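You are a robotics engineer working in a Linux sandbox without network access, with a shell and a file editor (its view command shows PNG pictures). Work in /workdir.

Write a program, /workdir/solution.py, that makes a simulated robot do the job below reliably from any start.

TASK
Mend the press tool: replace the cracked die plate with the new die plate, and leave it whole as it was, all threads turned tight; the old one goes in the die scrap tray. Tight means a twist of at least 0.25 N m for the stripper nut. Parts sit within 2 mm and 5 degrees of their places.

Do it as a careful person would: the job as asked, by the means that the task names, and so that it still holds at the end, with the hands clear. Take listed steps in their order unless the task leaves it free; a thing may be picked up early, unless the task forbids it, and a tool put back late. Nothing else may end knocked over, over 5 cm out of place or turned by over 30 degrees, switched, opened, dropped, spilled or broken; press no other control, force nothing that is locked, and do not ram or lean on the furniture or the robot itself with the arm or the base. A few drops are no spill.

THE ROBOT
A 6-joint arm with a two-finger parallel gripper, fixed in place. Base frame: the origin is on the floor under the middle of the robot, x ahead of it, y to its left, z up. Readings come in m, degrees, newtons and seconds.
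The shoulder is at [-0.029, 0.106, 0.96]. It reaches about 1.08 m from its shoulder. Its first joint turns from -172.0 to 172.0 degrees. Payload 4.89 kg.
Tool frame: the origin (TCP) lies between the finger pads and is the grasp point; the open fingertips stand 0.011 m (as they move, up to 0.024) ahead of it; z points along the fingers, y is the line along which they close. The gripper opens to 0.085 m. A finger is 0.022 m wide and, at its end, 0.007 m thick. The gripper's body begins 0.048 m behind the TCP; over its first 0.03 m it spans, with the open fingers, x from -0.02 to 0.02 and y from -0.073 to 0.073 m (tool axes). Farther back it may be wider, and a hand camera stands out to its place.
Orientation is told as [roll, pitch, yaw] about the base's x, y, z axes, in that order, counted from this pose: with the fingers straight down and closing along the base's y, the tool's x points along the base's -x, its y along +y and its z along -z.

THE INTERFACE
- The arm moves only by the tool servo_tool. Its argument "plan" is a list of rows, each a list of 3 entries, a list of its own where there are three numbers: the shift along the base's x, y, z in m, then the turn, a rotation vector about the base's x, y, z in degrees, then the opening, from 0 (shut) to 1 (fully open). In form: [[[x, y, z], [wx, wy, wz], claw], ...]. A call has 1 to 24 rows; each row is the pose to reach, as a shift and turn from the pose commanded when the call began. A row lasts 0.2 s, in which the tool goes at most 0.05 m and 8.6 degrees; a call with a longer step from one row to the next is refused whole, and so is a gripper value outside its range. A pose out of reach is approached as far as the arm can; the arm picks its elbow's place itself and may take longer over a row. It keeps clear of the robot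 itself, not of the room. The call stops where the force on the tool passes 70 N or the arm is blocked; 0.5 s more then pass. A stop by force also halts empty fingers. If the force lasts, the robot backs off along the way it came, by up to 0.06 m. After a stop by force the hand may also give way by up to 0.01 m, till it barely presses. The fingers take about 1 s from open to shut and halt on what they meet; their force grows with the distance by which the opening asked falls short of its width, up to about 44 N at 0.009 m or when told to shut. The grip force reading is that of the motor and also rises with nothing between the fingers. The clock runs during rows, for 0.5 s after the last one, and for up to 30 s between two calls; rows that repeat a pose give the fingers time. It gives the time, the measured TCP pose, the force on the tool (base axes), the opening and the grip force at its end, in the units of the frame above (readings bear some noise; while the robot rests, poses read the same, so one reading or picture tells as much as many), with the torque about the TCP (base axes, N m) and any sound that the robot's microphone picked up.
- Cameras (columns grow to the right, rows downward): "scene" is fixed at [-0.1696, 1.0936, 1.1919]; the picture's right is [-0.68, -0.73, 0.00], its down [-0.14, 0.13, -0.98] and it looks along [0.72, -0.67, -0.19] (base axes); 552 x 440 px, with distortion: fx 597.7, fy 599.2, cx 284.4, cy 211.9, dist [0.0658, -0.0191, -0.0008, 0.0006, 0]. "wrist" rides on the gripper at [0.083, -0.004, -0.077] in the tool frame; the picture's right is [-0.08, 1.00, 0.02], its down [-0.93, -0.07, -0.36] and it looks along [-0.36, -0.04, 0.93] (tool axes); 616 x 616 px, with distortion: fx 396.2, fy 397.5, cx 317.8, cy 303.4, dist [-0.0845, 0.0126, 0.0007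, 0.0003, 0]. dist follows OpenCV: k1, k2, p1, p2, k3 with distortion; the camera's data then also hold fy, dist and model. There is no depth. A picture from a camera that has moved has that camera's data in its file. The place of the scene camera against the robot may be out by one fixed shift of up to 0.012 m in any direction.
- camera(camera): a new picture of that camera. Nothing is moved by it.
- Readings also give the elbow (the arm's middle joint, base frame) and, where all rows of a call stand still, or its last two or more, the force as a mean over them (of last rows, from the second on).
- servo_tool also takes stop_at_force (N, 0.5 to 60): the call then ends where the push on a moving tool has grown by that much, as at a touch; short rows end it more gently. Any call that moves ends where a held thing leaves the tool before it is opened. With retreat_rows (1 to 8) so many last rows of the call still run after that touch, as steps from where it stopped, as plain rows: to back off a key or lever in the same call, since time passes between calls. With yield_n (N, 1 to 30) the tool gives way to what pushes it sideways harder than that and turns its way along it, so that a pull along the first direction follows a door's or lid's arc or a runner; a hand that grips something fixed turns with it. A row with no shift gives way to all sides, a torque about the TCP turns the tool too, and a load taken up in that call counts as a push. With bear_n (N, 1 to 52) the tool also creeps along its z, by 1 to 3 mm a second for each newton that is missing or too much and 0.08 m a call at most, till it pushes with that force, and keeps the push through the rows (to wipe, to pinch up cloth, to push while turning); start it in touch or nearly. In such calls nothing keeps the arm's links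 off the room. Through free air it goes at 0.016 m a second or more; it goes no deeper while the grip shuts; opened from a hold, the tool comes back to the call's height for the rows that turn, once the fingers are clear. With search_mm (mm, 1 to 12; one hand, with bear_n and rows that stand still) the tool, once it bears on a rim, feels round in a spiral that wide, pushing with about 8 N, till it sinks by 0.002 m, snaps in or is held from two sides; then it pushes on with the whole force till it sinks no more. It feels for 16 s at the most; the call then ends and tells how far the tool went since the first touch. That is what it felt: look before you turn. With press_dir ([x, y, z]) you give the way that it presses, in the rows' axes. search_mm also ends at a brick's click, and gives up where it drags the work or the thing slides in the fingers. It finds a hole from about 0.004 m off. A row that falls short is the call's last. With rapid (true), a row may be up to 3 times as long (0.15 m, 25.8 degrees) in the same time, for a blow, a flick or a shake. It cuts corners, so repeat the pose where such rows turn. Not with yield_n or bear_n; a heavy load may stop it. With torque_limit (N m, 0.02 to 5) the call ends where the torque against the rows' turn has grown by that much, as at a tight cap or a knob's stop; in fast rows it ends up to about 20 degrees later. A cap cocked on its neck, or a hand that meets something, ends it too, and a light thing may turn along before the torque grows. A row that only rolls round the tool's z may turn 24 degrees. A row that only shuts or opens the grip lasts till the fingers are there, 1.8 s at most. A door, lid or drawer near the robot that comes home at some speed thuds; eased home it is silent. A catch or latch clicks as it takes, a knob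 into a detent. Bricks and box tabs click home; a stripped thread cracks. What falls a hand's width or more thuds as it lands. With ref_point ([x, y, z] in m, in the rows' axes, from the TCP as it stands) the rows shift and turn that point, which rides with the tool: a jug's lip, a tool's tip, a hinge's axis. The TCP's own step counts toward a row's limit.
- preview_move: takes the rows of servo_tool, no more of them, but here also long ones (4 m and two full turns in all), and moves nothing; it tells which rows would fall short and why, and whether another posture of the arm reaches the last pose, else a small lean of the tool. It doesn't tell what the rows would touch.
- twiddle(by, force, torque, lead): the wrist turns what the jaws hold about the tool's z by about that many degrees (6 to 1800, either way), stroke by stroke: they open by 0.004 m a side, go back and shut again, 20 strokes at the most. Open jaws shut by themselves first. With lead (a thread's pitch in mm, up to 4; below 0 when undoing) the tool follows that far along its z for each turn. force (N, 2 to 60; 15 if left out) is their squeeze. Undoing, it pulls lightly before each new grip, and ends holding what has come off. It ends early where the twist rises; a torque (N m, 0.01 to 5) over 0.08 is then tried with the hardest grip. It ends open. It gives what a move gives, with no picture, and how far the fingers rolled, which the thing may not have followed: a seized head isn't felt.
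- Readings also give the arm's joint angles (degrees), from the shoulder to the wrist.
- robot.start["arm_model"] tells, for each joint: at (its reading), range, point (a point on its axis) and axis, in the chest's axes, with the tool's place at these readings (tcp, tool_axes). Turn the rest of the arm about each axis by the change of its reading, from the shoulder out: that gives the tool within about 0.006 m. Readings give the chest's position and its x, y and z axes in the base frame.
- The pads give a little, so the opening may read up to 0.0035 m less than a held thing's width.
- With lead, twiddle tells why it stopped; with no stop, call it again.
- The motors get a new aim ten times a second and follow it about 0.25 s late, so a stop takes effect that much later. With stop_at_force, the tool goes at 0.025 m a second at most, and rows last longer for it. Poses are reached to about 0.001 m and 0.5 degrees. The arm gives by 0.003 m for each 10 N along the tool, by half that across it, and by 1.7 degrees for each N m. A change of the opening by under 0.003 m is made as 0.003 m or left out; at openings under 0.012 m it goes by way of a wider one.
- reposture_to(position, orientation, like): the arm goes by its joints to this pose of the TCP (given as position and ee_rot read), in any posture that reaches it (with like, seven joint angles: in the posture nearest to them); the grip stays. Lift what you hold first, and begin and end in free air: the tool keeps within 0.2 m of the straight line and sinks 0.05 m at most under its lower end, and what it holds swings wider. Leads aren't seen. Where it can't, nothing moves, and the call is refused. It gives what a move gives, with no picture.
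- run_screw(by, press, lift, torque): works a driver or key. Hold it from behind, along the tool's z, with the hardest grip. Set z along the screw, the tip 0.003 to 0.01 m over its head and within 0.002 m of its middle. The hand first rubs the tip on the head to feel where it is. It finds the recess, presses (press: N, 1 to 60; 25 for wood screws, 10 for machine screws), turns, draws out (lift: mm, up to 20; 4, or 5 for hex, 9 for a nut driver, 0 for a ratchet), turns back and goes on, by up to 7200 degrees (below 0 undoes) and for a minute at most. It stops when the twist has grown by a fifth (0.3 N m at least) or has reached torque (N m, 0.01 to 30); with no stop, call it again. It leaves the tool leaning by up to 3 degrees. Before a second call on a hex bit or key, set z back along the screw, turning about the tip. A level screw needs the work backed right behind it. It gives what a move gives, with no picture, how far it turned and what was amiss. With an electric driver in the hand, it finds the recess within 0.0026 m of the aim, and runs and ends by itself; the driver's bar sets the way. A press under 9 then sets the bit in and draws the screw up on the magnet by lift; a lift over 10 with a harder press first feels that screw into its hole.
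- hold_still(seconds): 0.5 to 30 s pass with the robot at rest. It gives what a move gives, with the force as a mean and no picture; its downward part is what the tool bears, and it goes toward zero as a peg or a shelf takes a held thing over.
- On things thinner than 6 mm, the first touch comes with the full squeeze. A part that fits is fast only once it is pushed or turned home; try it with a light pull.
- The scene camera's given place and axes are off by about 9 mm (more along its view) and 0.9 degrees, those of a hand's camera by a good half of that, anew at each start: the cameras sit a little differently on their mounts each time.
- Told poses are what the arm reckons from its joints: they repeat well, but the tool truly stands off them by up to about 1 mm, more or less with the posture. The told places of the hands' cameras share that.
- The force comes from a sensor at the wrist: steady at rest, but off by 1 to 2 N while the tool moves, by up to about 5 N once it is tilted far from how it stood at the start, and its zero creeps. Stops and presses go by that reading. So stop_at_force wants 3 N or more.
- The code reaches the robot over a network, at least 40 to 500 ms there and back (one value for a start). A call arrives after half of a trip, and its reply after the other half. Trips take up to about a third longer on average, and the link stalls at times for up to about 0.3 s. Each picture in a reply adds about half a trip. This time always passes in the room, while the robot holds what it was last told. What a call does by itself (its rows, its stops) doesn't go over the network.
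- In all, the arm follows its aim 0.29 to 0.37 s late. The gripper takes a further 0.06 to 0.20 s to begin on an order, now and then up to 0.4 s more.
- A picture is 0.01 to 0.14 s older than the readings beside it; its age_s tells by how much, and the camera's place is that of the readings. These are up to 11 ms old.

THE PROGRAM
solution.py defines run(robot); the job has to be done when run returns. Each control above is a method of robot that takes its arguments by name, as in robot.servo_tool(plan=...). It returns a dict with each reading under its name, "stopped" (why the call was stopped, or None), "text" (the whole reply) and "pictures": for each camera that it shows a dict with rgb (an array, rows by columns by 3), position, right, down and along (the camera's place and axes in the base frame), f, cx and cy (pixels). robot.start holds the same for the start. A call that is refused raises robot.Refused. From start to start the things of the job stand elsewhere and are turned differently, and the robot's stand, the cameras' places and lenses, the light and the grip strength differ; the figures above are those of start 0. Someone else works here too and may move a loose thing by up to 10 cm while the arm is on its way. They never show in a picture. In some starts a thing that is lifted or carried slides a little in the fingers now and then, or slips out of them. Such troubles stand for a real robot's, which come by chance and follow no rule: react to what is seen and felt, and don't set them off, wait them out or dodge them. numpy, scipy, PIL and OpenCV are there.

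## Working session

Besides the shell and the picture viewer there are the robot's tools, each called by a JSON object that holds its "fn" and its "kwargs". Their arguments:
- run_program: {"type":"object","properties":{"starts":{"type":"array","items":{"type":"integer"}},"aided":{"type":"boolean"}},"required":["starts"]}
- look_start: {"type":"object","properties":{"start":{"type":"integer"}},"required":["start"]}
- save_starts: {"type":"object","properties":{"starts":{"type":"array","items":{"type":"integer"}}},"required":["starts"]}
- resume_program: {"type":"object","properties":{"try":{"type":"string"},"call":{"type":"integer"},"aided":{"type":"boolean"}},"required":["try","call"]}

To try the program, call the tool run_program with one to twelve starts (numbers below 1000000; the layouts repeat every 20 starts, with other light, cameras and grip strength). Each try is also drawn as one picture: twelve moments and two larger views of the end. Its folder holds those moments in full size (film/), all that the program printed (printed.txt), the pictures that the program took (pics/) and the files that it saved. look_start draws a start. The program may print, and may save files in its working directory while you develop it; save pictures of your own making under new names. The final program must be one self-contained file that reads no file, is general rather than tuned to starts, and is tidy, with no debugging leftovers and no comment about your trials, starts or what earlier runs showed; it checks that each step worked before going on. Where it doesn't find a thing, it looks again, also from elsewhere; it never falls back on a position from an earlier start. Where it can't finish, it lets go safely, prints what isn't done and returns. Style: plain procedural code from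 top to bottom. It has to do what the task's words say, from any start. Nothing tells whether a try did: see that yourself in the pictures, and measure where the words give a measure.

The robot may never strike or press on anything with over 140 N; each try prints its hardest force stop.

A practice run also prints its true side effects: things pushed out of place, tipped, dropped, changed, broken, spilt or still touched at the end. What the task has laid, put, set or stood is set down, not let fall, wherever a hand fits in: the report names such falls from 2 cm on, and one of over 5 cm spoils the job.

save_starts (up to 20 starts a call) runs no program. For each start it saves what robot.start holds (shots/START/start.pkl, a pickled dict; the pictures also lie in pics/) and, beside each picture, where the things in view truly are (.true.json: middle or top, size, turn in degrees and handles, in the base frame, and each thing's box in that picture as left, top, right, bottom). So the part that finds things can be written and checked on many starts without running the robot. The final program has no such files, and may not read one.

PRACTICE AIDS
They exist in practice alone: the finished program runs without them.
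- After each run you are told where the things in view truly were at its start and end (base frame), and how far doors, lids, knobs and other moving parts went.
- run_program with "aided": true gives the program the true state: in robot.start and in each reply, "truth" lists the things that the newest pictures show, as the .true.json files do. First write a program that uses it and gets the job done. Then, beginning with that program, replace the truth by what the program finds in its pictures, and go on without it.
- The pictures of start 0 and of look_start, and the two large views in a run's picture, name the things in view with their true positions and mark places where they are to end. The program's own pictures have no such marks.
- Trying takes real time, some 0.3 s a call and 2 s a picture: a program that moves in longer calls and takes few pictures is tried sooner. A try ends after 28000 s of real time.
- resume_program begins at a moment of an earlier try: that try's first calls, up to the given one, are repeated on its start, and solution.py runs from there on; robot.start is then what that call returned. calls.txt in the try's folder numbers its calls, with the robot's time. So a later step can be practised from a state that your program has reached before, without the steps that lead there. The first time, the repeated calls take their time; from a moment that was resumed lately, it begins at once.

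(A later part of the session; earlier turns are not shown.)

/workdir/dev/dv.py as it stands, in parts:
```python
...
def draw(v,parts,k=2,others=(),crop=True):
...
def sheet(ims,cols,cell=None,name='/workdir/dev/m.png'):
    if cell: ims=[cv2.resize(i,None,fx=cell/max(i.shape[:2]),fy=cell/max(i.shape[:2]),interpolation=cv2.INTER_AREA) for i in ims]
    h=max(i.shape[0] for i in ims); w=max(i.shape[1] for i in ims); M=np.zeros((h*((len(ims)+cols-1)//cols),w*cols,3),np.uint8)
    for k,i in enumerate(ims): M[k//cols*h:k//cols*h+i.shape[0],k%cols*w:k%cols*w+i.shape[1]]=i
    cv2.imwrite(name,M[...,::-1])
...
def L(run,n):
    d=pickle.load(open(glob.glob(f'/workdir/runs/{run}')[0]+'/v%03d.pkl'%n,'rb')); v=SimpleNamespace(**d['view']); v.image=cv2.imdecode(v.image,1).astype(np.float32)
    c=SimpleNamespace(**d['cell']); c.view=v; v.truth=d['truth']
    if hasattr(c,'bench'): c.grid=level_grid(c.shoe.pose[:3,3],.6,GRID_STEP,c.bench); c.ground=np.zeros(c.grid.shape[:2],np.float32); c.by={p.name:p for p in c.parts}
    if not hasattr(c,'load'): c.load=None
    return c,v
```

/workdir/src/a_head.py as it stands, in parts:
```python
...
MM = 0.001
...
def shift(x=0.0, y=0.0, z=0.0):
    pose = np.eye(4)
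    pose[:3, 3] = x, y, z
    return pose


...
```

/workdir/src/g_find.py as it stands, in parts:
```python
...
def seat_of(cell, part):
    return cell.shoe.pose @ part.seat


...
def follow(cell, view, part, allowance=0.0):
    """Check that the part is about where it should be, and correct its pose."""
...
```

```bash
cd /workdir && for s in 9 4 6 0; do echo == $s; grep -B3 "MISHAP.*not seen" runs/012_start$s/log.txt | grep -v "MISHAP\|^--" | cut -c1-235 | head -9; done; grep -h "nut on stud" runs/012_start{7,18,8,9,10,12,16}/log.txt | awk '{print $5}' | sort | tr '\n' ' '
```

```text
== 9
[112|509]   * twiddle {'by': -630, 'force': 45, 'torque': 0.3, 'lead': -1.25} [0.5296, 0.6002, 0.8215] [0.3, -0.2, 44.0] F [0.1, 0.6, -0.9] M [-0.09, 0.02, 0.01] o 0.036   -630.0 
[113|509] follow v26 die shoe True 0.675 [541.12 569.87 732.9 ] y-69.2 t0.0 (0.1s)
[113|509] nut on stud 0.324 [ 0.05 -0.14  2.02] [-0.63  0.96  1.22]
== 4
[120|541]   * twiddle {'by': -630, 'force': 45, 'torque': 0.3, 'lead': -1.25} [0.7671, 0.1283, 0.8184] [0.9, -0.3, 29.4] F [0.2, -0.5, 0.2] M [0.06, 0.04, 0.0] o 0.033   -630.0 
[121|541] follow v33 die shoe False 0.504 [768.61  99.66 737.2 ] y-84.4 t0.0 (0.1s)
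[121|541] nut on stud 0.374 [-0.03  0.02  1.85] [ 1.12  0.37 -0.17]
[142|611]   * twiddle {'by': -24, 'force': 45, 'torque': 1.5, 'lead': -1.25} [0.766, 0.1274, 0.8169] [-0.1, -0.2, 95.3] F [0.1, 0.0, -0.3] M [-0.03, 0.02, 0.03] o 0.032   -24.0 
[143|611] follow v41 die shoe False 0.28 [769.1  98.9 737.2] y-84.3 t0.0 (0.0s)
[143|611] nut on stud 0.396 [ 0.17 -0.5   1.83] [-0.27  0.14 -1.85]
[164|680]   * twiddle {'by': -24, 'force': 45, 'torque': 1.5, 'lead': -1.25} [0.7674, 0.1277, 0.8167] [0.3, -0.3, -34.1] F [-0.5, -0.3, 0.1] M [0.03, -0.06, 0.01] o 0.032   -24.0 
[165|680] follow v49 die shoe True 0.838 [768.54  99.32 737.2 ] y-83.9 t0.0 (0.1s)
[165|680] nut on stud 0.379 [ 0.25 -0.66  1.28] [ 1.81  0.32 -1.23]
== 6
[154|547]   * twiddle {'by': -24, 'force': 45, 'torque': 1.5, 'lead': -1.25} [0.6543, 0.398, 0.8401] [0.1, 0.1, -6.5] F [-0.6, 0.7, 0.4] M [-0.11, -0.08, -0.01] o 0.038   -24.0 
[155|547] follow v35 die shoe True 0.75 [646.3  431.03 745.2 ] y-76.4 t0.0 (0.1s)
[155|547] nut on stud 0.342 [0.02 0.21 6.47] [ 0.12 -1.16  0.36]
[628|2055]   * twiddle {'by': 810, 'force': 45, 'torque': 0.36, 'lead': 1.25} [0.6377, 0.4619, 0.8321] [0.3, 0.5, 32.1] F [-0.8, 0.2, 0.6] M [0.01, -0.12, -0.01] o 0.038   810.0 
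[629|2055] follow v143 die shoe False 0.449 [645.39 430.68 745.2 ] y-75.5 t0.0 (0.1s)
[629|2055] nut on stud 0.323 [ 0.  -0.   0.2] [-1.11 -1.74 -1.23]
[648|2154]   * twiddle {'by': -630, 'force': 45, 'torque': 0.3, 'lead': -1.25} [0.6375, 0.462, 0.8356] [0.2, -0.1, 170.3] F [-0.3, 0.6, 1.0] M [-0.04, -0.04, -0.02] o 0.038   -630.0 
[649|2154] follow v149 die shoe False 0.588 [645.7  430.15 745.2 ] y-75.6 t0.0 (0.1s)
[649|2154] nut on stud 0.4 [-0.19  0.94  1.77] [ 0.01 -0.79  0.4 ]
== 0
[395|1285]   * twiddle {'by': -24, 'force': 45, 'torque': 1.5, 'lead': -1.25} [0.7526, 0.432, 0.8287] [0.4, -0.2, 29.2] F [0.0, -0.4, 0.5] M [0.07, -0.01, -0.03] o 0.034   -24.0 
[396|1285] follow v78 die shoe True 0.638 [746.05 403.67 742.3 ] y-101.2 t0.0 (0.1s)
[396|1285] nut on stud 0.243 [-0.08  0.77  5.83] [ 0.8  -1.23 -0.42]
[411|1322]   * twiddle {'by': -24, 'force': 45, 'torque': 1.5, 'lead': -1.25} [0.7526, 0.432, 0.8289] [0.7, -1.0, 40.1] F [0.1, 0.4, 0.9] M [-0.05, 0.02, -0.03] o 0.034   -24.0 
[412|1322] follow v82 die shoe True 0.687 [746.6  403.38 742.3 ] y-101.2 t0.0 (0.1s)
[412|1322] nut on stud 0.297 [0.04 1.03 5.21] [ 0.67 -0.81  0.02]
[461|1596]   * twiddle {'by': 810, 'force': 45, 'torque': 0.36, 'lead': 1.25} [0.7538, 0.4343, 0.8217] [0.1, 0.2, -7.1] F [0.3, 0.0, 0.6] M [0.01, 0.05, -0.01] o 0.033 the twist at the wrist rose to the torque asked for  487.0 
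[462|1596] follow v91 die shoe False 0.378 [747.94 406.33 742.3 ] y-102.0 t0.0 (0.1s)
[462|1596] nut on stud 0.305 [-0.   -0.01 -1.49] [-0.53 -1.18 -0.3 ]
0.324 0.47 0.52 0.531 0.557 0.575 0.625 0.649 0.655 0.656 0.682 0.683 0.689 0.692 0.694 0.699 0.713 0.716 0.717 0.721 0.722 0.724 0.728 0.728 0.729 0.734 0.735 0.744 0.745 0.749 0.751 0.759 0.76 0.761 0.776 0.778 0.778 0.779 0.78 0.782 0.783 0.79 0.791 0.792 0.794 0.795 0.799 0.8 0.8 0.801 0.801 0.808 0.809 0.811 0.813 0.813 0.815 0.817 0.818 0.819 0.823 0.827 0.828 0.829 0.83 0.831 0.834 0.835 0.837 0.839 0.84 0.84 0.841 0.842 0.846 0.846 0.846 0.846 0.847 0.849 0.85 0.85 0.85 0.851 0.851 0.852 0.852 0.853 0.855 0.856 0.859 0.86 0.863 0.865 0.867 0.875 0.878 0.879 0.881 0.881 0.881 0.889 0.891 0.896 0.9 0.906 0.907 
```

```bash
cd /workdir && cat > dev/t18.py <<'E'
exec(open('dev/dv.py').read())
ims=[]
for run,n,nm,dz in [('012_start9',26,'left nut',2),('012_start4',33,'left nut',1.9),('012_start4',49,'left nut',1.9),('012_start6',35,'right nut',6.5),('012_start6',20,'right nut',6.5),('012_start3',20,'right nut',8.5)]:
    c,v=L(run,n); p=c.by[nm]; follow(c,v,c.shoe); p.pose=shift(z=dz*MM)@seat_of(c,p)
    im=draw(v,[p,c.shoe],2,[q for q in c.parts if q.kind=='plate'],False); ims.append(im[350:1000,300:950])
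sheet(ims,3)
E
python dev/t18.py; cat runs/010_start7/printed.txt | cut -c1-160 | head -50
```

```text
[0.7803 0.0781 0.8314] [0.0, 0.1, 147.3] -151.7 [-0.4, -0.1, -0.5]
off (0, 0)
  touch [-0.2, -0.2, -5.1] [-0.1, 0.4, 1.1]  the force on the tool 
  pull [-0.1, -0.2, -5.0] [0.0, 0.1, 0.0]  the force on the tool 
  undo -180.0 [-0.4, 0.0, 0.1] [-0.4, 0.3, -0.5] ts thread and is still 
off (0.6, 0)
  touch [-0.1, 0.0, -5.3] [-1.6, -0.7, -3.1]  the force on the tool 
  pull [0.7, -0.6, 0.0] [-0.5, 0.0, -0.4] 
  turned [-0.4, -0.1, -5.8] [-1.5, 0.5, 4.7] 
  pull2 [-0.4, -0.1, -5.8] [-0.9, 0.2, -0.4]  the force on the tool 
  undo -270.0 [-0.2, -0.1, -0.4] [0.0, -0.1, -0.4] ts thread and is still 
off (0, 1)
  touch [-0.2, 0.2, -5.7] [0.5, -0.7, 0.5]  the force on the tool 
  pull [-0.3, 0.2, -5.7] [0.4, -0.5, 0.9]  the force on the tool 
  undo -180.0 [-0.9, -0.7, 0.1] [-0.3, 0.5, 0.1] ts thread and is still 
off (-1.4, 0)
  touch [-1.5, -0.9, -5.7] [0.3, -0.4, 1.3]  the force on the tool 
  pull [-1.5, -0.9, -5.7] [0.4, -0.4, 0.8]  the force on the tool 
  undo -720.0 [-0.7, -0.4, 1.2] [-0.4, 0.1, -1.0] ts thread and is still 
off (0, -1.8)
  touch [-0.6, -1.2, -3.2] [-0.2, 0.2, 0.6]  the force on the tool 
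  pull [-0.5, -1.5, -3.1] [-0.1, -0.1, 0.0]  the force on the tool 
  undo -180.0 [-0.8, -0.8, 1.7] [0.2, -0.2, -0.5] ts thread and is still 
off (2.4, 0)
  touch [2.3, -0.3, -0.6] [-0.4, 0.1, 1.1]  the force on the tool 
  pull [2.3, -0.6, 3.3] [0.0, 0.3, -0.5] 
  turned [0.8, 0.0, -1.4] [-6.4, -0.9, 5.0] 
  pull2 [0.8, 0.0, -1.4] [-1.0, -0.2, -0.7]  the force on the tool 
  undo -91.0 [1.7, 0.3, -1.0] [0.1, -0.2, 0.0] , or the strokes slip, 
it turns too hard, or the strokes slip, at about 1.05 N m
```

View /workdir/dev/m.png

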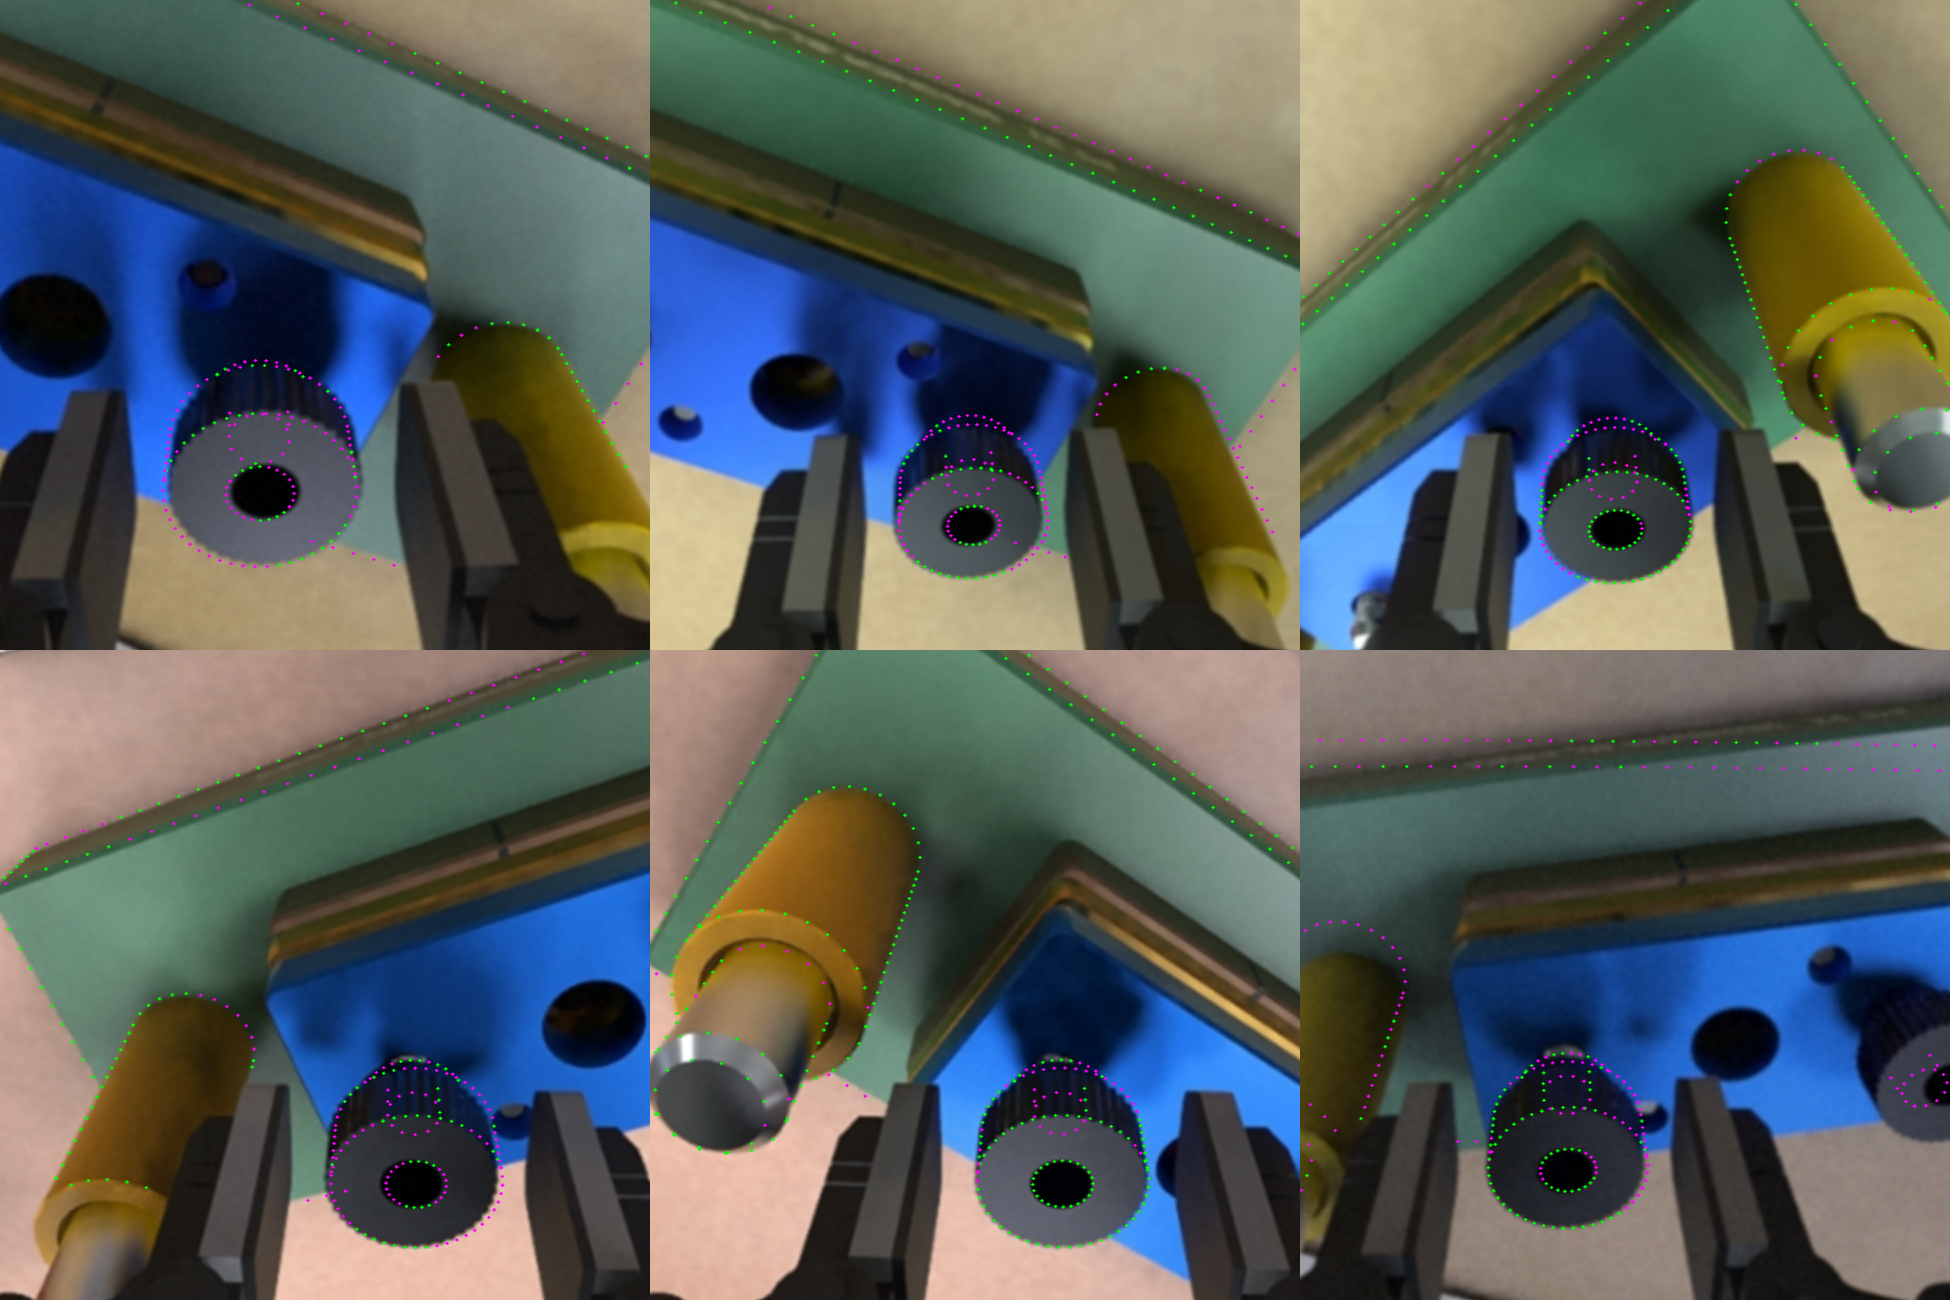

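```bash
cd /workdir && cat > dev/x0.py <<'E'
import numpy as np
from scipy.spatial.transform import Rotation as Ro
def run(robot):
    S={'r':robot.start,'c':0}
    p0=np.array(S['r']['position']); y0=S['r']['ee_rot'][2]
    def go(d=(0,0,0),dy=0,n=4,**k):
        plan=[[(np.array(d)*.001*(i+1)/n).tolist(),[0,0,dy*(i+1)/n],S['c']] for i in range(n)]
        S['r']=robot.servo_tool(plan=plan+plan[-1:],**k); return S['r']
    def P(): return np.array(S['r']['position'])
    def show(t,truth=False):
        r=S['r']; s=''
        if truth:
            T=robot.camera(camera='wrist')['truth']; T=T['things'] if isinstance(T,dict) else T
            n=min([x for x in T if 'nut' in x['name']],key=lambda x:np.linalg.norm(x['centre']-P())); p=[x for x in T if x['name']=='stripper plate'][0]
            s='nut z%.0f y%.0f t%.1f plate %.0f'%(n['centre'][2]*1000,n['yaw'],n['tilt'],p['yaw'])
        print(' ',t,np.round((P()-p0)*1000,1).tolist(),round(r['ee_rot'][2]-y0),r['contact_force'],r['moment'][2],(r['stopped'] or '')[17:40],s)
    def pull(t,f=5):
        r=go((0,0,10),n=8,stop_at_force=f); show(t); return bool(r['stopped'])
    def tw(by,tq,f=45):
        S['r']=robot.twiddle(by=by,force=f,lead=1.25*np.sign(by),torque=tq); show('tw %s'%S['r']['fingers rolled'],True)
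    show('start',True)
E
cp dev/x0.py solution.py; cat >> solution.py <<'E'
    go(n=1); show('shut',True)
    if not pull('pull5'): return
    if not pull('pull9',9): return
    for k in range(3): go(dy=3,n=1); show('undo',True)
    for k in range(3): go(dy=-12,n=2); show('do',True)
    for k in range(7): go(dy=7,n=1); show('undo',True)
    if not pull('pull5'): return
E
```

```text
(no output)
```

{"fn": "resume_program", "kwargs": {"try": "012_start3", "call": 82, "aided": true}}

```text
start 3: the program ran to its end; ended at 410 s after 5 calls; force stops 0; side effects: pt nut1 is still touched; picture: runs/013_start3/film.png
truly, at the start (base frame, m): new die plate middle [0.677, -0.014, 0.756], turned 81.0 degrees; strip guide plate middle [0.879, 0.129, 0.791], turned -93.0 degrees; stripper plate middle [0.879, 0.129, 0.8], turned -93.0 degrees; stop collar middle [0.882, 0.211, 0.8], turned -93.0 degrees; stop collar middle [0.875, 0.046, 0.8], turned -93.0 degrees; punch bolster middle [0.879, 0.129, 0.841], turned -93.0 degrees; stripper nut middle [0.88, 0.161, 0.815], turned -93.0 degrees; stripper nut middle [0.877, 0.096, 0.815], turned -93.0 degrees; cracked die plate middle [0.879, 0.129, 0.779], turned -93.0 degrees; die scrap tray top [0.696, -0.18, 0.752], turned -174.0 degrees; die scrap tray middle [0.696, -0.18, 0.765], turned -174.0 degrees
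truly, at the end (base frame, m): new die plate middle [0.677, -0.014, 0.756], turned 81.0 degrees; strip guide plate middle [0.875, 0.128, 0.791], turned -85.0 degrees; stripper plate middle [0.875, 0.128, 0.8], turned -85.0 degrees; stop collar middle [0.868, 0.21, 0.8], turned -85.0 degrees; stop collar middle [0.882, 0.046, 0.8], turned -85.0 degrees; punch bolster middle [0.695, -0.181, 0.793], turned -84.0 degrees; stripper nut middle [0.872, 0.161, 0.815], turned -85.0 degrees; stripper nut middle [0.877, 0.096, 0.834], turned 158.0 degrees; cracked die plate middle [0.875, 0.128, 0.779], turned -85.0 degrees; die scrap tray top [0.696, -0.18, 0.752], turned -174.0 degrees; die shoe middle [0.875, 0.128, 0.8], turned -85.0 degrees; leaflet middle [1.097, 0.038, 0.872], turned -117.0 degrees; die scrap tray middle [0.696, -0.18, 0.765], turned -174.0 degrees
  start [0.0, 0.0, 0.0] 0 [0.2, 0.0, 1.1] -0.03 wrist rose to the torqu nut z824 y158 t0.0 plate -85
  shut [0.0, 0.0, 0.1] 0 [0.2, -0.1, 1.5] -0.05  nut z824 y158 t0.0 plate -85
  pull5 [0.1, 0.0, 0.2] 0 [0.3, -0.3, 0.6] -0.02  the force on the tool  
  pull9 [0.0, -0.1, 10.2] 0 [0.5, -0.1, 0.4] -0.03
```

```bash
cd /workdir && cp dev/x0.py solution.py; cat >> solution.py <<'E'
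    go(n=1); show('shut',True)
    for k in range(12):
        go((0,0,.5),n=1); show('up')
        if P()[2]-p0[2]>.003: break
E
```

```text
(no output)
```

{"fn": "resume_program", "kwargs": {"try": "012_start3", "call": 82, "aided": true}}

```text
start 3: the program ran to its end; ended at 416 s after 10 calls; force stops 0; side effects: pt nut1 is still touched; picture: runs/014_start3/film.png
truly, at the start (base frame, m): new die plate middle [0.677, -0.014, 0.756], turned 81.0 degrees; strip guide plate middle [0.879, 0.129, 0.791], turned -93.0 degrees; stripper plate middle [0.879, 0.129, 0.8], turned -93.0 degrees; stop collar middle [0.882, 0.211, 0.8], turned -93.0 degrees; stop collar middle [0.875, 0.046, 0.8], turned -93.0 degrees; punch bolster middle [0.879, 0.129, 0.841], turned -93.0 degrees; stripper nut middle [0.88, 0.161, 0.815], turned -93.0 degrees; stripper nut middle [0.877, 0.096, 0.815], turned -93.0 degrees; cracked die plate middle [0.879, 0.129, 0.779], turned -93.0 degrees; die scrap tray top [0.696, -0.18, 0.752], turned -174.0 degrees; die scrap tray middle [0.696, -0.18, 0.765], turned -174.0 degrees
truly, at the end (base frame, m): new die plate middle [0.677, -0.014, 0.756], turned 81.0 degrees; strip guide plate middle [0.875, 0.128, 0.791], turned -85.0 degrees; stripper plate middle [0.875, 0.128, 0.8], turned -85.0 degrees; stop collar middle [0.868, 0.21, 0.8], turned -85.0 degrees; stop collar middle [0.882, 0.046, 0.8], turned -85.0 degrees; punch bolster middle [0.695, -0.181, 0.793], turned -84.0 degrees; stripper nut middle [0.872, 0.161, 0.815], turned -85.0 degrees; stripper nut middle [0.878, 0.096, 0.827], turned 158.0 degrees; cracked die plate middle [0.875, 0.128, 0.779], turned -85.0 degrees; die scrap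 tray top [0.696, -0.18, 0.752], turned -174.0 degrees; die shoe middle [0.875, 0.128, 0.8], turned -85.0 degrees; leaflet middle [1.097, 0.038, 0.872], turned -117.0 degrees; die scrap tray middle [0.696, -0.18, 0.765], turned -174.0 degrees
  start [0.0, 0.0, 0.0] 0 [0.2, 0.0, 1.1] -0.03 wrist rose to the torqu nut z824 y158 t0.0 plate -85
  shut [0.0, 0.0, 0.1] 0 [0.2, -0.1, 1.5] -0.05  nut z824 y158 t0.0 plate -85
  up [0.0, 0.0, 0.1] 0 [0.4, -0.2, 1.3] -0.05  
  up [0.5, 0.0, 2.9] 0 [0.1, -0.9, 0.8] -0.03  
  up [0.1, -0.1, 2.1] 0 [0.0, -0.1, 0.7] -0.03  
  up [0.1, -0.1, 2.1] 0 [0.2, -0.3, 0.2] -0.03  
  up [0.4, 0.0, 2.7] 0 [0.3, -0.2, 0.3] -0.03  
  up [0.4, 0.0, 2.6] 0 [0.2, -0.1, 0.0] -0.03  
  up [0.3, 0.1, 3.6] 0 [-0.1, -0.2, 0.4] -0.02
```

{"fn": "resume_program", "kwargs": {"try": "012_start6", "call": 84, "aided": true}}

```text
start 6: the program ran to its end; ended at 366 s after 10 calls; force stops 0; side effects: pt nut1 is still touched; picture: runs/015_start6/film.png
truly, at the start (base frame, m): new die plate middle [0.545, 0.368, 0.753], turned 98.0 degrees; strip guide plate middle [0.646, 0.43, 0.788], turned -75.0 degrees; stripper plate middle [0.646, 0.43, 0.797], turned -75.0 degrees; stop collar middle [0.625, 0.511, 0.797], turned -75.0 degrees; stop collar middle [0.667, 0.35, 0.797], turned -75.0 degrees; punch bolster middle [0.646, 0.43, 0.838], turned -75.0 degrees; stripper nut middle [0.638, 0.462, 0.812], turned -75.0 degrees; stripper nut middle [0.655, 0.398, 0.812], turned -75.0 degrees; cracked die plate middle [0.646, 0.43, 0.776], turned -75.0 degrees; die scrap tray top [0.677, 0.137, 0.749], turned 108.0 degrees
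truly, at the end (base frame, m): new die plate middle [0.545, 0.368, 0.753], turned 98.0 degrees; strip guide plate middle [0.646, 0.43, 0.788], turned -76.0 degrees; stripper plate middle [0.646, 0.43, 0.797], turned -76.0 degrees; stop collar middle [0.625, 0.511, 0.797], turned -76.0 degrees; stop collar middle [0.667, 0.35, 0.797], turned -76.0 degrees; punch bolster middle [0.677, 0.137, 0.79], turned -162.0 degrees; stripper nut middle [0.638, 0.462, 0.812], turned -75.0 degrees; stripper nut middle [0.654, 0.398, 0.823], turned 39.0 degrees; cracked die plate middle [0.646, 0.43, 0.776], turned -76.0 degrees; die shoe middle [0.646, 0.43, 0.797], turned -76.0 degrees; die scrap tray middle [0.677, 0.137, 0.763], turned 108.0 degrees; leaflet middle [0.97, 0.455, 0.869], turned -88.0 degrees
  start [0.0, 0.0, 0.0] 0 [-0.6, 0.0, -0.3] -0.01 wrist rose to the torqu nut z819 y39 t0.0 plate -76
  shut [0.0, 0.0, 0.1] 0 [-0.9, 0.2, -0.3] -0.01  nut z819 y39 t0.0 plate -76
  up [0.0, 0.0, 0.1] 0 [-0.7, 0.7, -0.3] 0.01  
  up [0.4, 0.0, 1.2] 0 [-0.8, -0.3, -0.2] -0.01  
  up [0.2, 0.0, 1.7] 0 [-0.6, -0.2, -0.2] -0.01  
  up [0.2, -0.1, 1.7] 0 [-0.5, -0.3, -0.4] -0.01  
  up [0.3, 0.0, 2.6] 0 [-0.5, 0.3, -0.8] -0.01  
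  up [0.3, 0.0, 2.5] 0 [-0.6, 0.0, -0.6] -0.01  
  up [0.3, -0.2, 3.4] 0 [-0.2, -0.1, -0.7] -0.01
```

```bash
cd /workdir; grep -B5 -A9 "did not shut" runs/012_start8/log.txt | cut -c1-200; echo; grep -B5 -A22 "did not shut" runs/012_start9/log.txt | cut -c1-200; echo; grep -B4 -A24 "slipped" runs/012_start6/log.txt | cut -c1-200
```

```text
[252|860] bring =========== done guide plate press (0.7s)
[252|860] follow v55 die shoe True 0.879 [670.38 454.55 738.5 ] y-102.6 t0.0 (0.0s)
[254|864] follow v56 stripper plate True 0.994 [675.24 255.97 738.5 ] y-102.7 t0.0 (0.0s)
[254|864] best_grip stripper plate [675.24 255.97 761.81] y77.3 t0.0 hold [ -0.    -0.   -23.31] y-180.0 t0.0 0.043 False (0.1s)
[260|876] align [-0.14  0.73 -0.51] [-0.12 -0.08  0.09] (0.0s)
[261|878] MISHAP stripper plate the fingers did not shut on it
[266|887] follow v57 stripper plate False 0.05 [675.24 255.97 738.5 ] y-102.7 t0.0 (0.0s)
[268|899] near 58 stripper plate [0.9 0.9 0.9 0.9 0.9 0.9 0.9 0.9 0.9 0.9 0.9] 0.816 [599.58 211.06 743.22] 0.0
[268|899] search v57 stripper plate (True, 0.8300000000000001) False False [675.24 255.97 738.5 ] y-102.7 t0.0 (16.4s)
[272|924] near 60 stripper plate [0.97 0.97 0.97 0.97 0.97 0.97 0.97 0.97 0.97 0.97 0.97] 0.945 [599.03 210.7  743.22] 0.0
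[272|924] search v59 stripper plate (True, 0.805) True 1.0 [599.03 210.7  738.5 ] y-102.8 t0.0 (17.9s)
[274|937] follow v61 die shoe True 0.888 [670.18 454.48 738.5 ] y-102.6 t0.0 (0.1s)
[276|942] follow v62 stripper plate True 0.933 [598.92 210.63 738.5 ] y-103.0 t0.0 (0.0s)
[276|942] best_grip stripper plate [598.92 210.63 761.81] y77.0 t0.0 hold [ -0.    -0.   -23.31] y-180.0 t0.0 0.043 False (0.1s)
[281|952] gripped stripper plate 0.713 [-0.96  0.21 -0.  ]

[416|1632] bring =========== done punch bolster press (0.8s)
[419|1641] follow v84 scrap tray True 0.967 [637.78 317.4  732.9 ] y118.3 t0.0 (0.0s)
[422|1649] follow v85 cracked die plate True 0.955 [438.61 510.77 732.9 ] y-69.9 t0.0 (0.0s)
[422|1649] best_grip cracked die plate [438.61 510.77 754.1 ] y110.1 t0.0 hold [ -0.   -0.  -21.2] y-180.0 t0.0 0.055 False (0.1s)
[428|1660] align [-0.01 -0.87  0.6 ] [ 0.13 -0.06  0.2 ] (0.0s)
[429|1663] MISHAP cracked die plate the fingers did not shut on it
[434|1673] follow v86 cracked die plate False 0.128 [438.61 510.77 732.9 ] y-69.9 t0.0 (0.0s)
[436|1687] near 87 cracked die plate [0.96 0.96 0.96 0.96 0.96 0.96 0.96 0.96 0.96 0.96 0.96] 0.956 [425.83 608.98 740.05] 0.0
[436|1687] search v86 cracked die plate (True, 0.8300000000000001) True 0.97 [425.83 608.98 732.9 ] y-70.8 t0.0 (20.5s)
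[439|1705] follow v88 scrap tray True 0.966 [637.92 317.43 732.9 ] y118.3 t0.0 (0.0s)
[442|1713] follow v89 cracked die plate True 0.965 [425.23 609.05 732.9 ] y-70.9 t0.0 (0.0s)
[442|1713] best_grip cracked die plate [414.16 641.04 759.17] y109.1 t15.0 hold [-25.9   -0.   -34.14] y-180.0 t15.0 0.055 False (0.1s)
[445|1722]   * servo_tool {'stop_at_force': 6} [0.4145, 0.6415, 0.7642] [-0.2, 15.0, 109.2] F [-0.6, 0.7, -0.1] M [-0.14, -0.06, 0.05] o 0.072 stopped in row 13: the force on the tool changed by as mu
[445|1722] MISHAP cracked die plate the fingers met something on the way
[449|1729] follow v90 cracked die plate False 0.954 [425.23 609.05 732.9 ] y-70.9 t0.0 (0.0s)
[451|1743] near 91 cracked die plate [0.95 0.95 0.95 0.95 0.95 0.95 0.95 0.95 0.95 0.95 0.95] 0.953 [425.34 609.22 740.05] 0.0
[451|1743] search v90 cracked die plate (True, 0.8300000000000001) True 0.941 [425.34 609.22 732.9 ] y-69.8 t0.0 (20.5s)
[454|1760] follow v92 scrap tray True 0.972 [637.81 317.45 732.9 ] y118.3 t0.0 (0.0s)
[457|1769] follow v93 cracked die plate True 0.967 [425.16 609.11 732.9 ] y-70.8 t0.0 (0.0s)
[457|1769] best_grip cracked die plate [414.06 641.09 759.17] y109.2 t15.0 hold [-25.9   -0.   -34.14] y-180.0 t15.0 0.055 False (0.1s)
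[460|1777]   * servo_tool {'stop_at_force': 6} [0.4145, 0.642, 0.764] [-0.2, 15.1, 109.0] F [-0.2, 0.0, 0.3] M [-0.03, 0.0, 0.04] o 0.072 stopped in row 13: the force on the tool changed by as much as
[460|1777] MISHAP cracked die plate the fingers met something on the way
[464|1784] follow v94 cracked die plate False 0.941 [425.16 609.11 732.9 ] y-70.8 t0.0 (0.0s)
[466|1798] near 95 cracked die plate [0.96 0.96 0.96 0.96 0.96 0.96 0.96 0.96 0.96 0.96 0.96] 0.979 [425.65 609.12 740.05] 0.0
[466|1798] search v94 cracked die plate (True, 0.8300000000000001) True 0.939 [425.65 609.12 732.9 ] y-70.5 t0.0 (19.7s)
[469|1816] follow v96 scrap tray True 0.968 [638.02 317.35 732.9 ] y118.3 t0.0 (0.0s)
[472|1824] follow v97 cracked die plate True 0.952 [425.49 609.19 732.9 ] y-70.5 t0.0 (0.0s)
[472|1824] best_grip cracked die plate [414.16 641.1  759.17] y109.5 t15.0 hold [-25.9   -0.   -34.14] y-180.0 t15.0 0.055 False (0.1s)

[430|1394] align [-0.42 -0.15 -0.43] [-0.12  0.07  0.1 ] (0.0s)
[432|1396] gripped guide plate 0.808 [-0.32  0.14 -0.  ]
[433|1398] pick guide plate 0.053 55.2 (0.1s)
[434|1401]   * servo_tool {} [0.782, 0.1773, 0.8322] [0.2, 0.0, -75.7] F [-0.6, -0.1, 0.4] M [0.05, -0.08, 0.0] o 0.023 stopped in row 14: the held thing left the tool; the commanded pose is now the m
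[434|1401] MISHAP guide plate it slipped out of the fingers
[439|1409] follow v96 guide plate False 0.115 [782.13 177.66 810.57] y-75.8 t0.2 (0.0s)
[442|1427] near 97 guide plate [0.99 0.99 0.99 0.99 0.99 0.99 0.99 0.99 0.99 0.99 0.99] 0.995 [797.44 171.1  749.45] 0.0
[442|1427] search v96 guide plate (True, 0.8300000000000001) True 0.976 [797.44 171.1  745.2 ] y-99.0 t0.0 (19.6s)
[444|1441] follow v98 die shoe True 0.9 [646.04 430.04 745.2 ] y-75.6 t0.0 (0.0s)
[446|1447] follow v99 guide plate True 0.974 [797.82 171.33 745.2 ] y-98.8 t0.0 (0.0s)
[446|1447] best_grip guide plate [802.92 204.13 768.99] y81.2 t15.0 hold [-25.9   -0.   -31.57] y-180.0 t15.0 0.053 False (0.1s)
[449|1453]   * servo_tool {'stop_at_force': 6} [0.8033, 0.2041, 0.8071] [0.0, 15.2, 81.0] F [-0.1, 0.9, -0.3] M [-0.11, -0.12, 0.03] o 0.069 stopped in row 5: the force on the tool changed by as much 
[449|1453] MISHAP guide plate the fingers met something on the way
[453|1460] follow v100 guide plate False 0.95 [797.82 171.33 745.2 ] y-98.8 t0.0 (0.0s)
[455|1472] near 101 guide plate [0.98 0.98 0.98 0.98 0.98 0.98 0.98 0.98 0.98 0.98 0.98] 0.999 [797.59 171.34 749.45] 0.0
[455|1472] search v100 guide plate (True, 0.8300000000000001) True 0.964 [797.59 171.34 745.2 ] y-98.9 t0.0 (19.7s)
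[457|1487] follow v102 die shoe True 0.899 [646.03 430.07 745.2 ] y-75.6 t0.0 (0.0s)
[459|1492] follow v103 guide plate True 0.962 [797.65 171.25 745.2 ] y-98.9 t0.0 (0.0s)
[459|1492] best_grip guide plate [802.76 204.05 768.99] y81.1 t15.0 hold [-25.9   -0.   -31.57] y-180.0 t15.0 0.053 False (0.1s)
[462|1499]   * servo_tool {'stop_at_force': 6} [0.8035, 0.2035, 0.8026] [0.2, 15.4, 81.5] F [0.9, 1.0, 2.1] M [-0.09, 0.03, 0.02] o 0.069 stopped in row 6: the force on the tool changed by as much as 
[462|1499] MISHAP guide plate the fingers met something on the way
[466|1506] follow v104 guide plate False 0.986 [797.65 171.25 745.2 ] y-98.9 t0.0 (0.0s)
[468|1518] near 105 guide plate [0.99 0.99 0.99 0.99 0.99 0.99 0.99 0.99 0.99 0.99 0.99] 0.999 [797.64 171.27 749.45] 0.0
[468|1518] search v104 guide plate (True, 0.8300000000000001) True 0.986 [797.64 171.27 745.2 ] y-98.8 t0.0 (18.5s)
[470|1532] follow v106 die shoe True 0.891 [646.01 430.13 745.2 ] y-75.6 t0.0 (0.0s)
[472|1538] follow v107 guide plate True 0.972 [797.63 171.34 745.2 ] y-98.8 t0.0 (0.0s)
[472|1538] best_grip guide plate [802.68 204.14 768.99] y81.2 t15.0 hold [-25.9   -0.   -31.57] y-180.0 t15.0 0.053 False (0.1s)
[475|1544]   * servo_tool {'stop_at_force': 6} [0.8029, 0.2039, 0.8021] [0.3, 15.2, 81.3] F [0.5, 0.7, 1.7] M [-0.05, 0.01, 0.01] o 0.069 stopped in row 6: the force on the tool changed by as much as 
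[475|1544] MISHAP guide plate the fingers met something on the way
```

```bash
cd /workdir; cat > dev/t19.py <<'E'
exec(open('dev/dv.py').read())
ims=[]
for run,n in [('012_start6',96),('012_start6',97),('012_start6',99),('012_start9',86),('012_start9',87),('012_start9',89)]:
    c,v=L(run,n); ims.append(np.clip(v.image,0,255).astype(np.uint8))
sheet(ims,3,500)
E
python dev/t19.py; grep -h "gripped" runs/012*/log.txt | sed -E 's/.*gripped ([a-z ]+) ([0-9.]+).*/\2/' | sort | head -20 | tr '\n' ' '; for s in 3 4 7 17 18 0 6 8 9 10 12 16; do echo -n "$s: $(grep -c ' pick ' runs/012_start$s/log.txt)/$(grep -c gripped runs/012_start$s/log.txt) "; done; grep -A14 "met something" runs/012_start6/log.txt | tail -12 | cut -c1-200;  grep -A14 "met something" runs/012_start9/log.txt | tail -9 | cut -c1-200
```

```text
0.51 0.525 0.552 0.572 0.572 0.599 0.607 0.608 0.611 0.611 0.618 0.621 0.626 0.629 0.629 0.637 0.64 0.646 0.648 0.66 3: 1/1 4: 11/11 7: 14/14 17: 10/10 18: 14/14 0: 20/19 6: 16/16 8: 13/12 9: 13/12 10: 13/12 12: 13/12 16: 15/15 [533|1748] search v124 guide plate (True, 0.8300000000000001) True 0.986 [797.72 171.25 745.2 ] y-98.9 t0.0 (20.9s)
[535|1763] follow v126 die shoe True 0.892 [646.19 430.21 745.2 ] y-75.6 t0.0 (0.1s)
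[537|1769] follow v127 guide plate True 0.975 [797.41 171.4  745.2 ] y-98.8 t0.0 (0.0s)
[537|1769] best_grip guide plate [802.51 204.2  768.99] y81.2 t15.0 hold [-25.9   -0.   -31.57] y-180.0 t15.0 0.053 False (0.1s)
[543|1780] align [-0.51 -0.5  -0.39] [-0.21 -0.06 -0.12] (0.0s)
[545|1782] gripped guide plate 0.875 [ 0.29  0.11 -0.  ]
[546|1783] pick guide plate 0.053 54.9 (0.1s)
[549|1790] hold guide plate 1.038 True [-0.06  0.   -0.11] [ 0.    0.87 -0.  ]
[551|1794]   * servo_tool {'stop_at_force': 5} [0.5285, 0.3449, 0.769] [-0.1, 14.8, 74.1] F [-1.1, 1.2, -2.2] M [-0.06, -0.18, 0.04] o 0.053 stopped in row 11: the force on the tool changed by as much
[551|1794] lower guide plate -0.655 goal [520.25 314.25 745.2 ] y-105.6 t0.0 (0.0s)
[556|1804] follow v130 die shoe True 0.881 [646.11 430.   745.2 ] y-75.6 t0.0 (0.1s)
[558|1808] follow v131 guide plate True 0.992 [520.15 313.54 745.2 ] y-105.5 t0.0 (0.0s)
[487|1880] best_grip cracked die plate [414.06 641.05 759.17] y109.6 t15.0 hold [-25.9   -0.   -34.14] y-180.0 t15.0 0.055 False (0.1s)
[493|1893] align [ 0.24 -0.55  0.23] [-0.06  0.18 -0.31] (0.0s)
[496|1896] pick cracked die plate 0.055 93.0 (0.1s)
[499|1906] hold cracked die plate 0.976 False [ 1.59 -0.17 -3.16] [ 0.02 -0.48 -0.01]
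[502|1910] align [0.43 0.73 1.  ] [0.06 0.05 0.01] (0.0s)
[503|1912]   * servo_tool {'stop_at_force': 5} [0.6223, 0.3465, 0.7646] [-0.2, 15.7, 117.9] F [-0.4, -0.1, -5.4] M [0.14, 0.03, 0.06] o 0.055 stopped in row 9: the force on the tool changed by as much
[503|1912] lower cracked die plate -1.258 goal [637.55 317.26 736.4 ] y-61.7 t0.0 (0.0s)
[509|1927] follow v104 cracked die plate True 0.986 [638.21 316.76 736.4 ] y-62.0 t0.0 (0.0s)
[511|1930] follow v105 scrap tray True 0.961 [637.77 317.17 732.9 ] y118.3 t0.0 (0.0s)
```

View /workdir/dev/m.png

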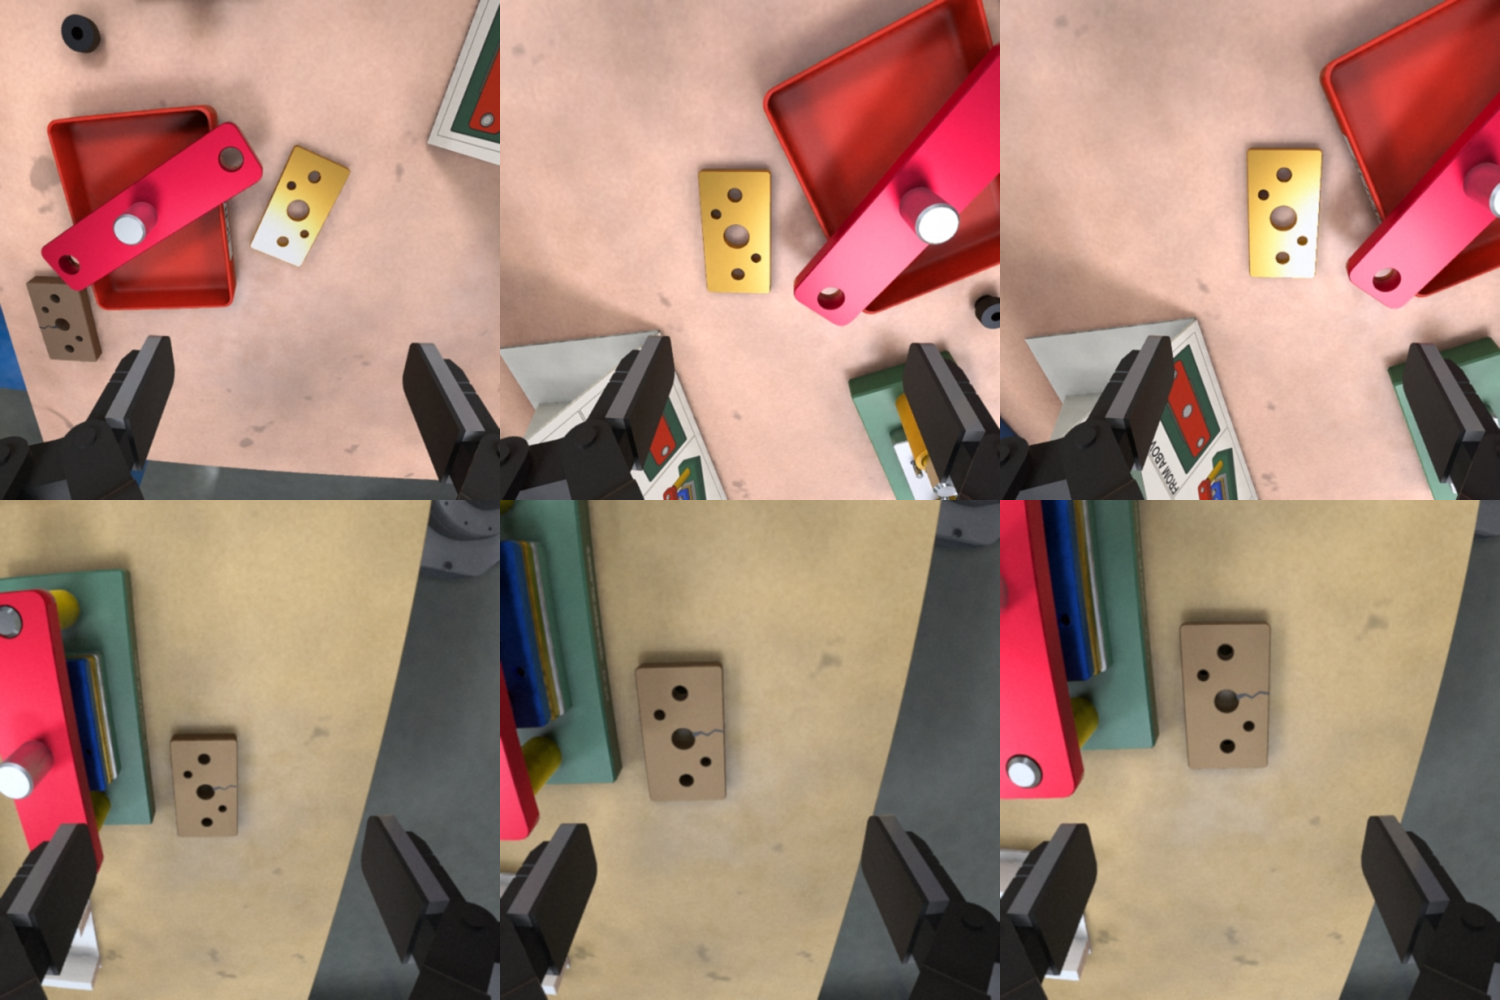

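```bash
cd /workdir && cp dev/x0.py solution.py; cat >> solution.py <<'E'
    go(n=1); show('shut',True)
    for k in range(7): go(dy=2,n=1); show('undo',k%2==0)
    for k in range(5):
        tw(1800,.08,30)
        if S['r']['stopped']: print(S['r']['stopped'],S['r']['joint angles'][-1],S['r']['opening']); break
    S['c']=.45; go(dy=(S['r']['joint angles'][-1]),n=12)
    S['c']=0; go(n=1); show('shut',True)
    for k in range(25):
        go(dy=-3,n=1); show('do',k%2==0)
        if abs(S['r']['moment'][2])>.3: break
    T=robot.camera(camera='wrist')['truth']; T=T['things'] if isinstance(T,dict) else T
    print([x for x in T if 'nut' in x['name']][-1])
    S['c']=.45; go(n=1); show('open',True); S['c']=0; go(n=1)
    for k in range(10): go(dy=1.5,n=1); show('undo',k%3==0)
E
```

```text
(no output)
```

{"fn": "resume_program", "kwargs": {"try": "012_start3", "call": 82, "aided": true}}

```text
start 3: the program ran to its end; ended at 622 s after 47 calls; force stops 0; side effects: pt nut1 is still touched; picture: runs/016_start3/film.png
truly, at the start (base frame, m): new die plate middle [0.677, -0.014, 0.756], turned 81.0 degrees; strip guide plate middle [0.879, 0.129, 0.791], turned -93.0 degrees; stripper plate middle [0.879, 0.129, 0.8], turned -93.0 degrees; stop collar middle [0.882, 0.211, 0.8], turned -93.0 degrees; stop collar middle [0.875, 0.046, 0.8], turned -93.0 degrees; punch bolster middle [0.879, 0.129, 0.841], turned -93.0 degrees; stripper nut middle [0.88, 0.161, 0.815], turned -93.0 degrees; stripper nut middle [0.877, 0.096, 0.815], turned -93.0 degrees; cracked die plate middle [0.879, 0.129, 0.779], turned -93.0 degrees; die scrap tray top [0.696, -0.18, 0.752], turned -174.0 degrees; die scrap tray middle [0.696, -0.18, 0.765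], turned -174.0 degrees
truly, at the end (base frame, m): new die plate middle [0.677, -0.014, 0.756], turned 81.0 degrees; strip guide plate middle [0.869, 0.127, 0.791], turned -75.0 degrees; stripper plate middle [0.869, 0.127, 0.8], turned -75.0 degrees; stop collar middle [0.847, 0.206, 0.8], turned -75.0 degrees; stop collar middle [0.89, 0.047, 0.8], turned -75.0 degrees; punch bolster middle [0.695, -0.181, 0.793], turned -84.0 degrees; stripper nut middle [0.86, 0.158, 0.815], turned -75.0 degrees; stripper nut middle [0.877, 0.095, 0.815], turned 15.0 degrees; cracked die plate middle [0.869, 0.127, 0.779], turned -75.0 degrees; die scrap tray top [0.696, -0.18, 0.752], turned -174.0 degrees; die shoe middle [0.869, 0.127, 0.8], turned -75.0 degrees; leaflet middle [1.097, 0.038, 0.872], turned -117.0 degrees; die scrap tray middle [0.696, -0.18, 0.765], turned -174.0 degrees
  start [0.0, 0.0, 0.0] 0 [0.2, 0.0, 1.1] -0.03 wrist rose to the torqu nut z824 y158 t0.0 plate -85
  shut [0.0, 0.0, 0.1] 0 [0.2, -0.1, 1.5] -0.05  nut z824 y158 t0.0 plate -85
  undo [0.0, 0.0, 0.1] 2 [-0.3, -0.2, 1.2] -0.04  nut z824 y160 t0.0 plate -85
  undo [0.1, 0.0, 0.1] 3 [-0.1, -0.1, 0.6] -0.67  
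  undo [0.2, -0.1, 0.1] 5 [0.5, -0.1, 1.1] -0.62  nut z824 y163 t0.0 plate -83
  undo [0.0, -0.1, 0.1] 8 [-1.0, -0.5, 0.7] -0.37  
  undo [-0.1, -0.2, 0.1] 9 [-0.6, -0.9, 0.7] -0.42  nut z824 y167 t0.0 plate -79
  undo [-0.1, -0.2, 0.1] 11 [0.0, -0.1, 0.8] -0.52  
  undo [-0.2, -0.3, 0.1] 13 [0.0, -0.4, 0.7] -0.45  nut z824 y171 t0.0 plate -75
  tw 891.0 [-0.1, -0.2, -2.0] -157 [0.3, -0.3, 1.0] -0.03  nut z820 y1 t0.0 plate -75
  tw 890.0 [0.4, -0.3, -4.3] -146 [0.5, -0.4, 1.0] -0.03  nut z817 y-165 t0.0 plate -75
  tw 497.0 [0.1, -0.8, -5.2] -89 [0.4, -0.2, 0.8] -0.03 wrist rose to the torqu nut z815 y14 t0.0 plate -75
the twist at the wrist rose to the torque asked for 88.0 0.0376
  shut [0.1, -0.4, -5.3] 0 [-0.2, 2.4, 2.0] -0.04  nut z815 y14 t0.0 plate -75
  do [0.0, -0.5, -5.4] -3 [0.6, 0.2, 1.1] 0.04  nut z815 y11 t0.0 plate -75
  do [0.0, -0.5, -5.4] -6 [0.4, 0.7, 1.4] 0.21  
  do [0.0, -0.4, -5.5] -9 [0.6, 0.7, 1.4] 0.27  nut z815 y5 t0.0 plate -75
  do [0.1, -0.5, -5.5] -12 [0.9, 0.8, 0.6] 0.33  
{'name': 'stripper nut', 'centre': [0.877, 0.095, 0.815], 'size': [0.025, 0.025, 0.019], 'yaw': 2.0, 'tilt': 0, 'foot_top_z': [0.806, 0.825]}
  open [0.0, -0.5, -5.5] -12 [0.3, 0.0, 0.8] -0.04  nut z815 y2 t0.0 plate -75
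  undo [0.5, -0.9, -5.4] -11 [0.0, 0.9, 0.9] -0.23  nut z815 y3 t0.0 plate -75
  undo [0.4, -0.8, -5.4] -10 [0.4, 1.1, 1.4] -0.14  
  undo [0.4, -0.7, -5.4] -8 [-0.7, -1.0, 2.1] -0.27  
  undo [0.4, -0.7, -5.4] -7 [0.3, 0.5, 1.2] -0.1  nut z815 y6 t0.0 plate -75
  undo [0.4, -0.7, -5.4] -5 [0.4, 0.7, 1.1] -0.1  
  undo [0.4, -0.7, -5.4] -4 [-0.3, 0.2, 1.2] -0.14  
  undo [0.4, -0.7, -5.5] -2 [0.9, 0.5, 1.2] -0.08  nut z815 y10 t0.0 plate -75
  undo [0.4, -0.7, -5.5] -1 [0.2, -1.2, 1.5] -0.16  
  undo [0.4, -0.6, -5.6] 1 [-0.2, -1.5, 1.2] -0.16  
  undo [0.4, -0.6, -5.6] 2 [0.1, 0.6, 1.3] -0.05  nut z815 y15 t0.0 plate -75
```

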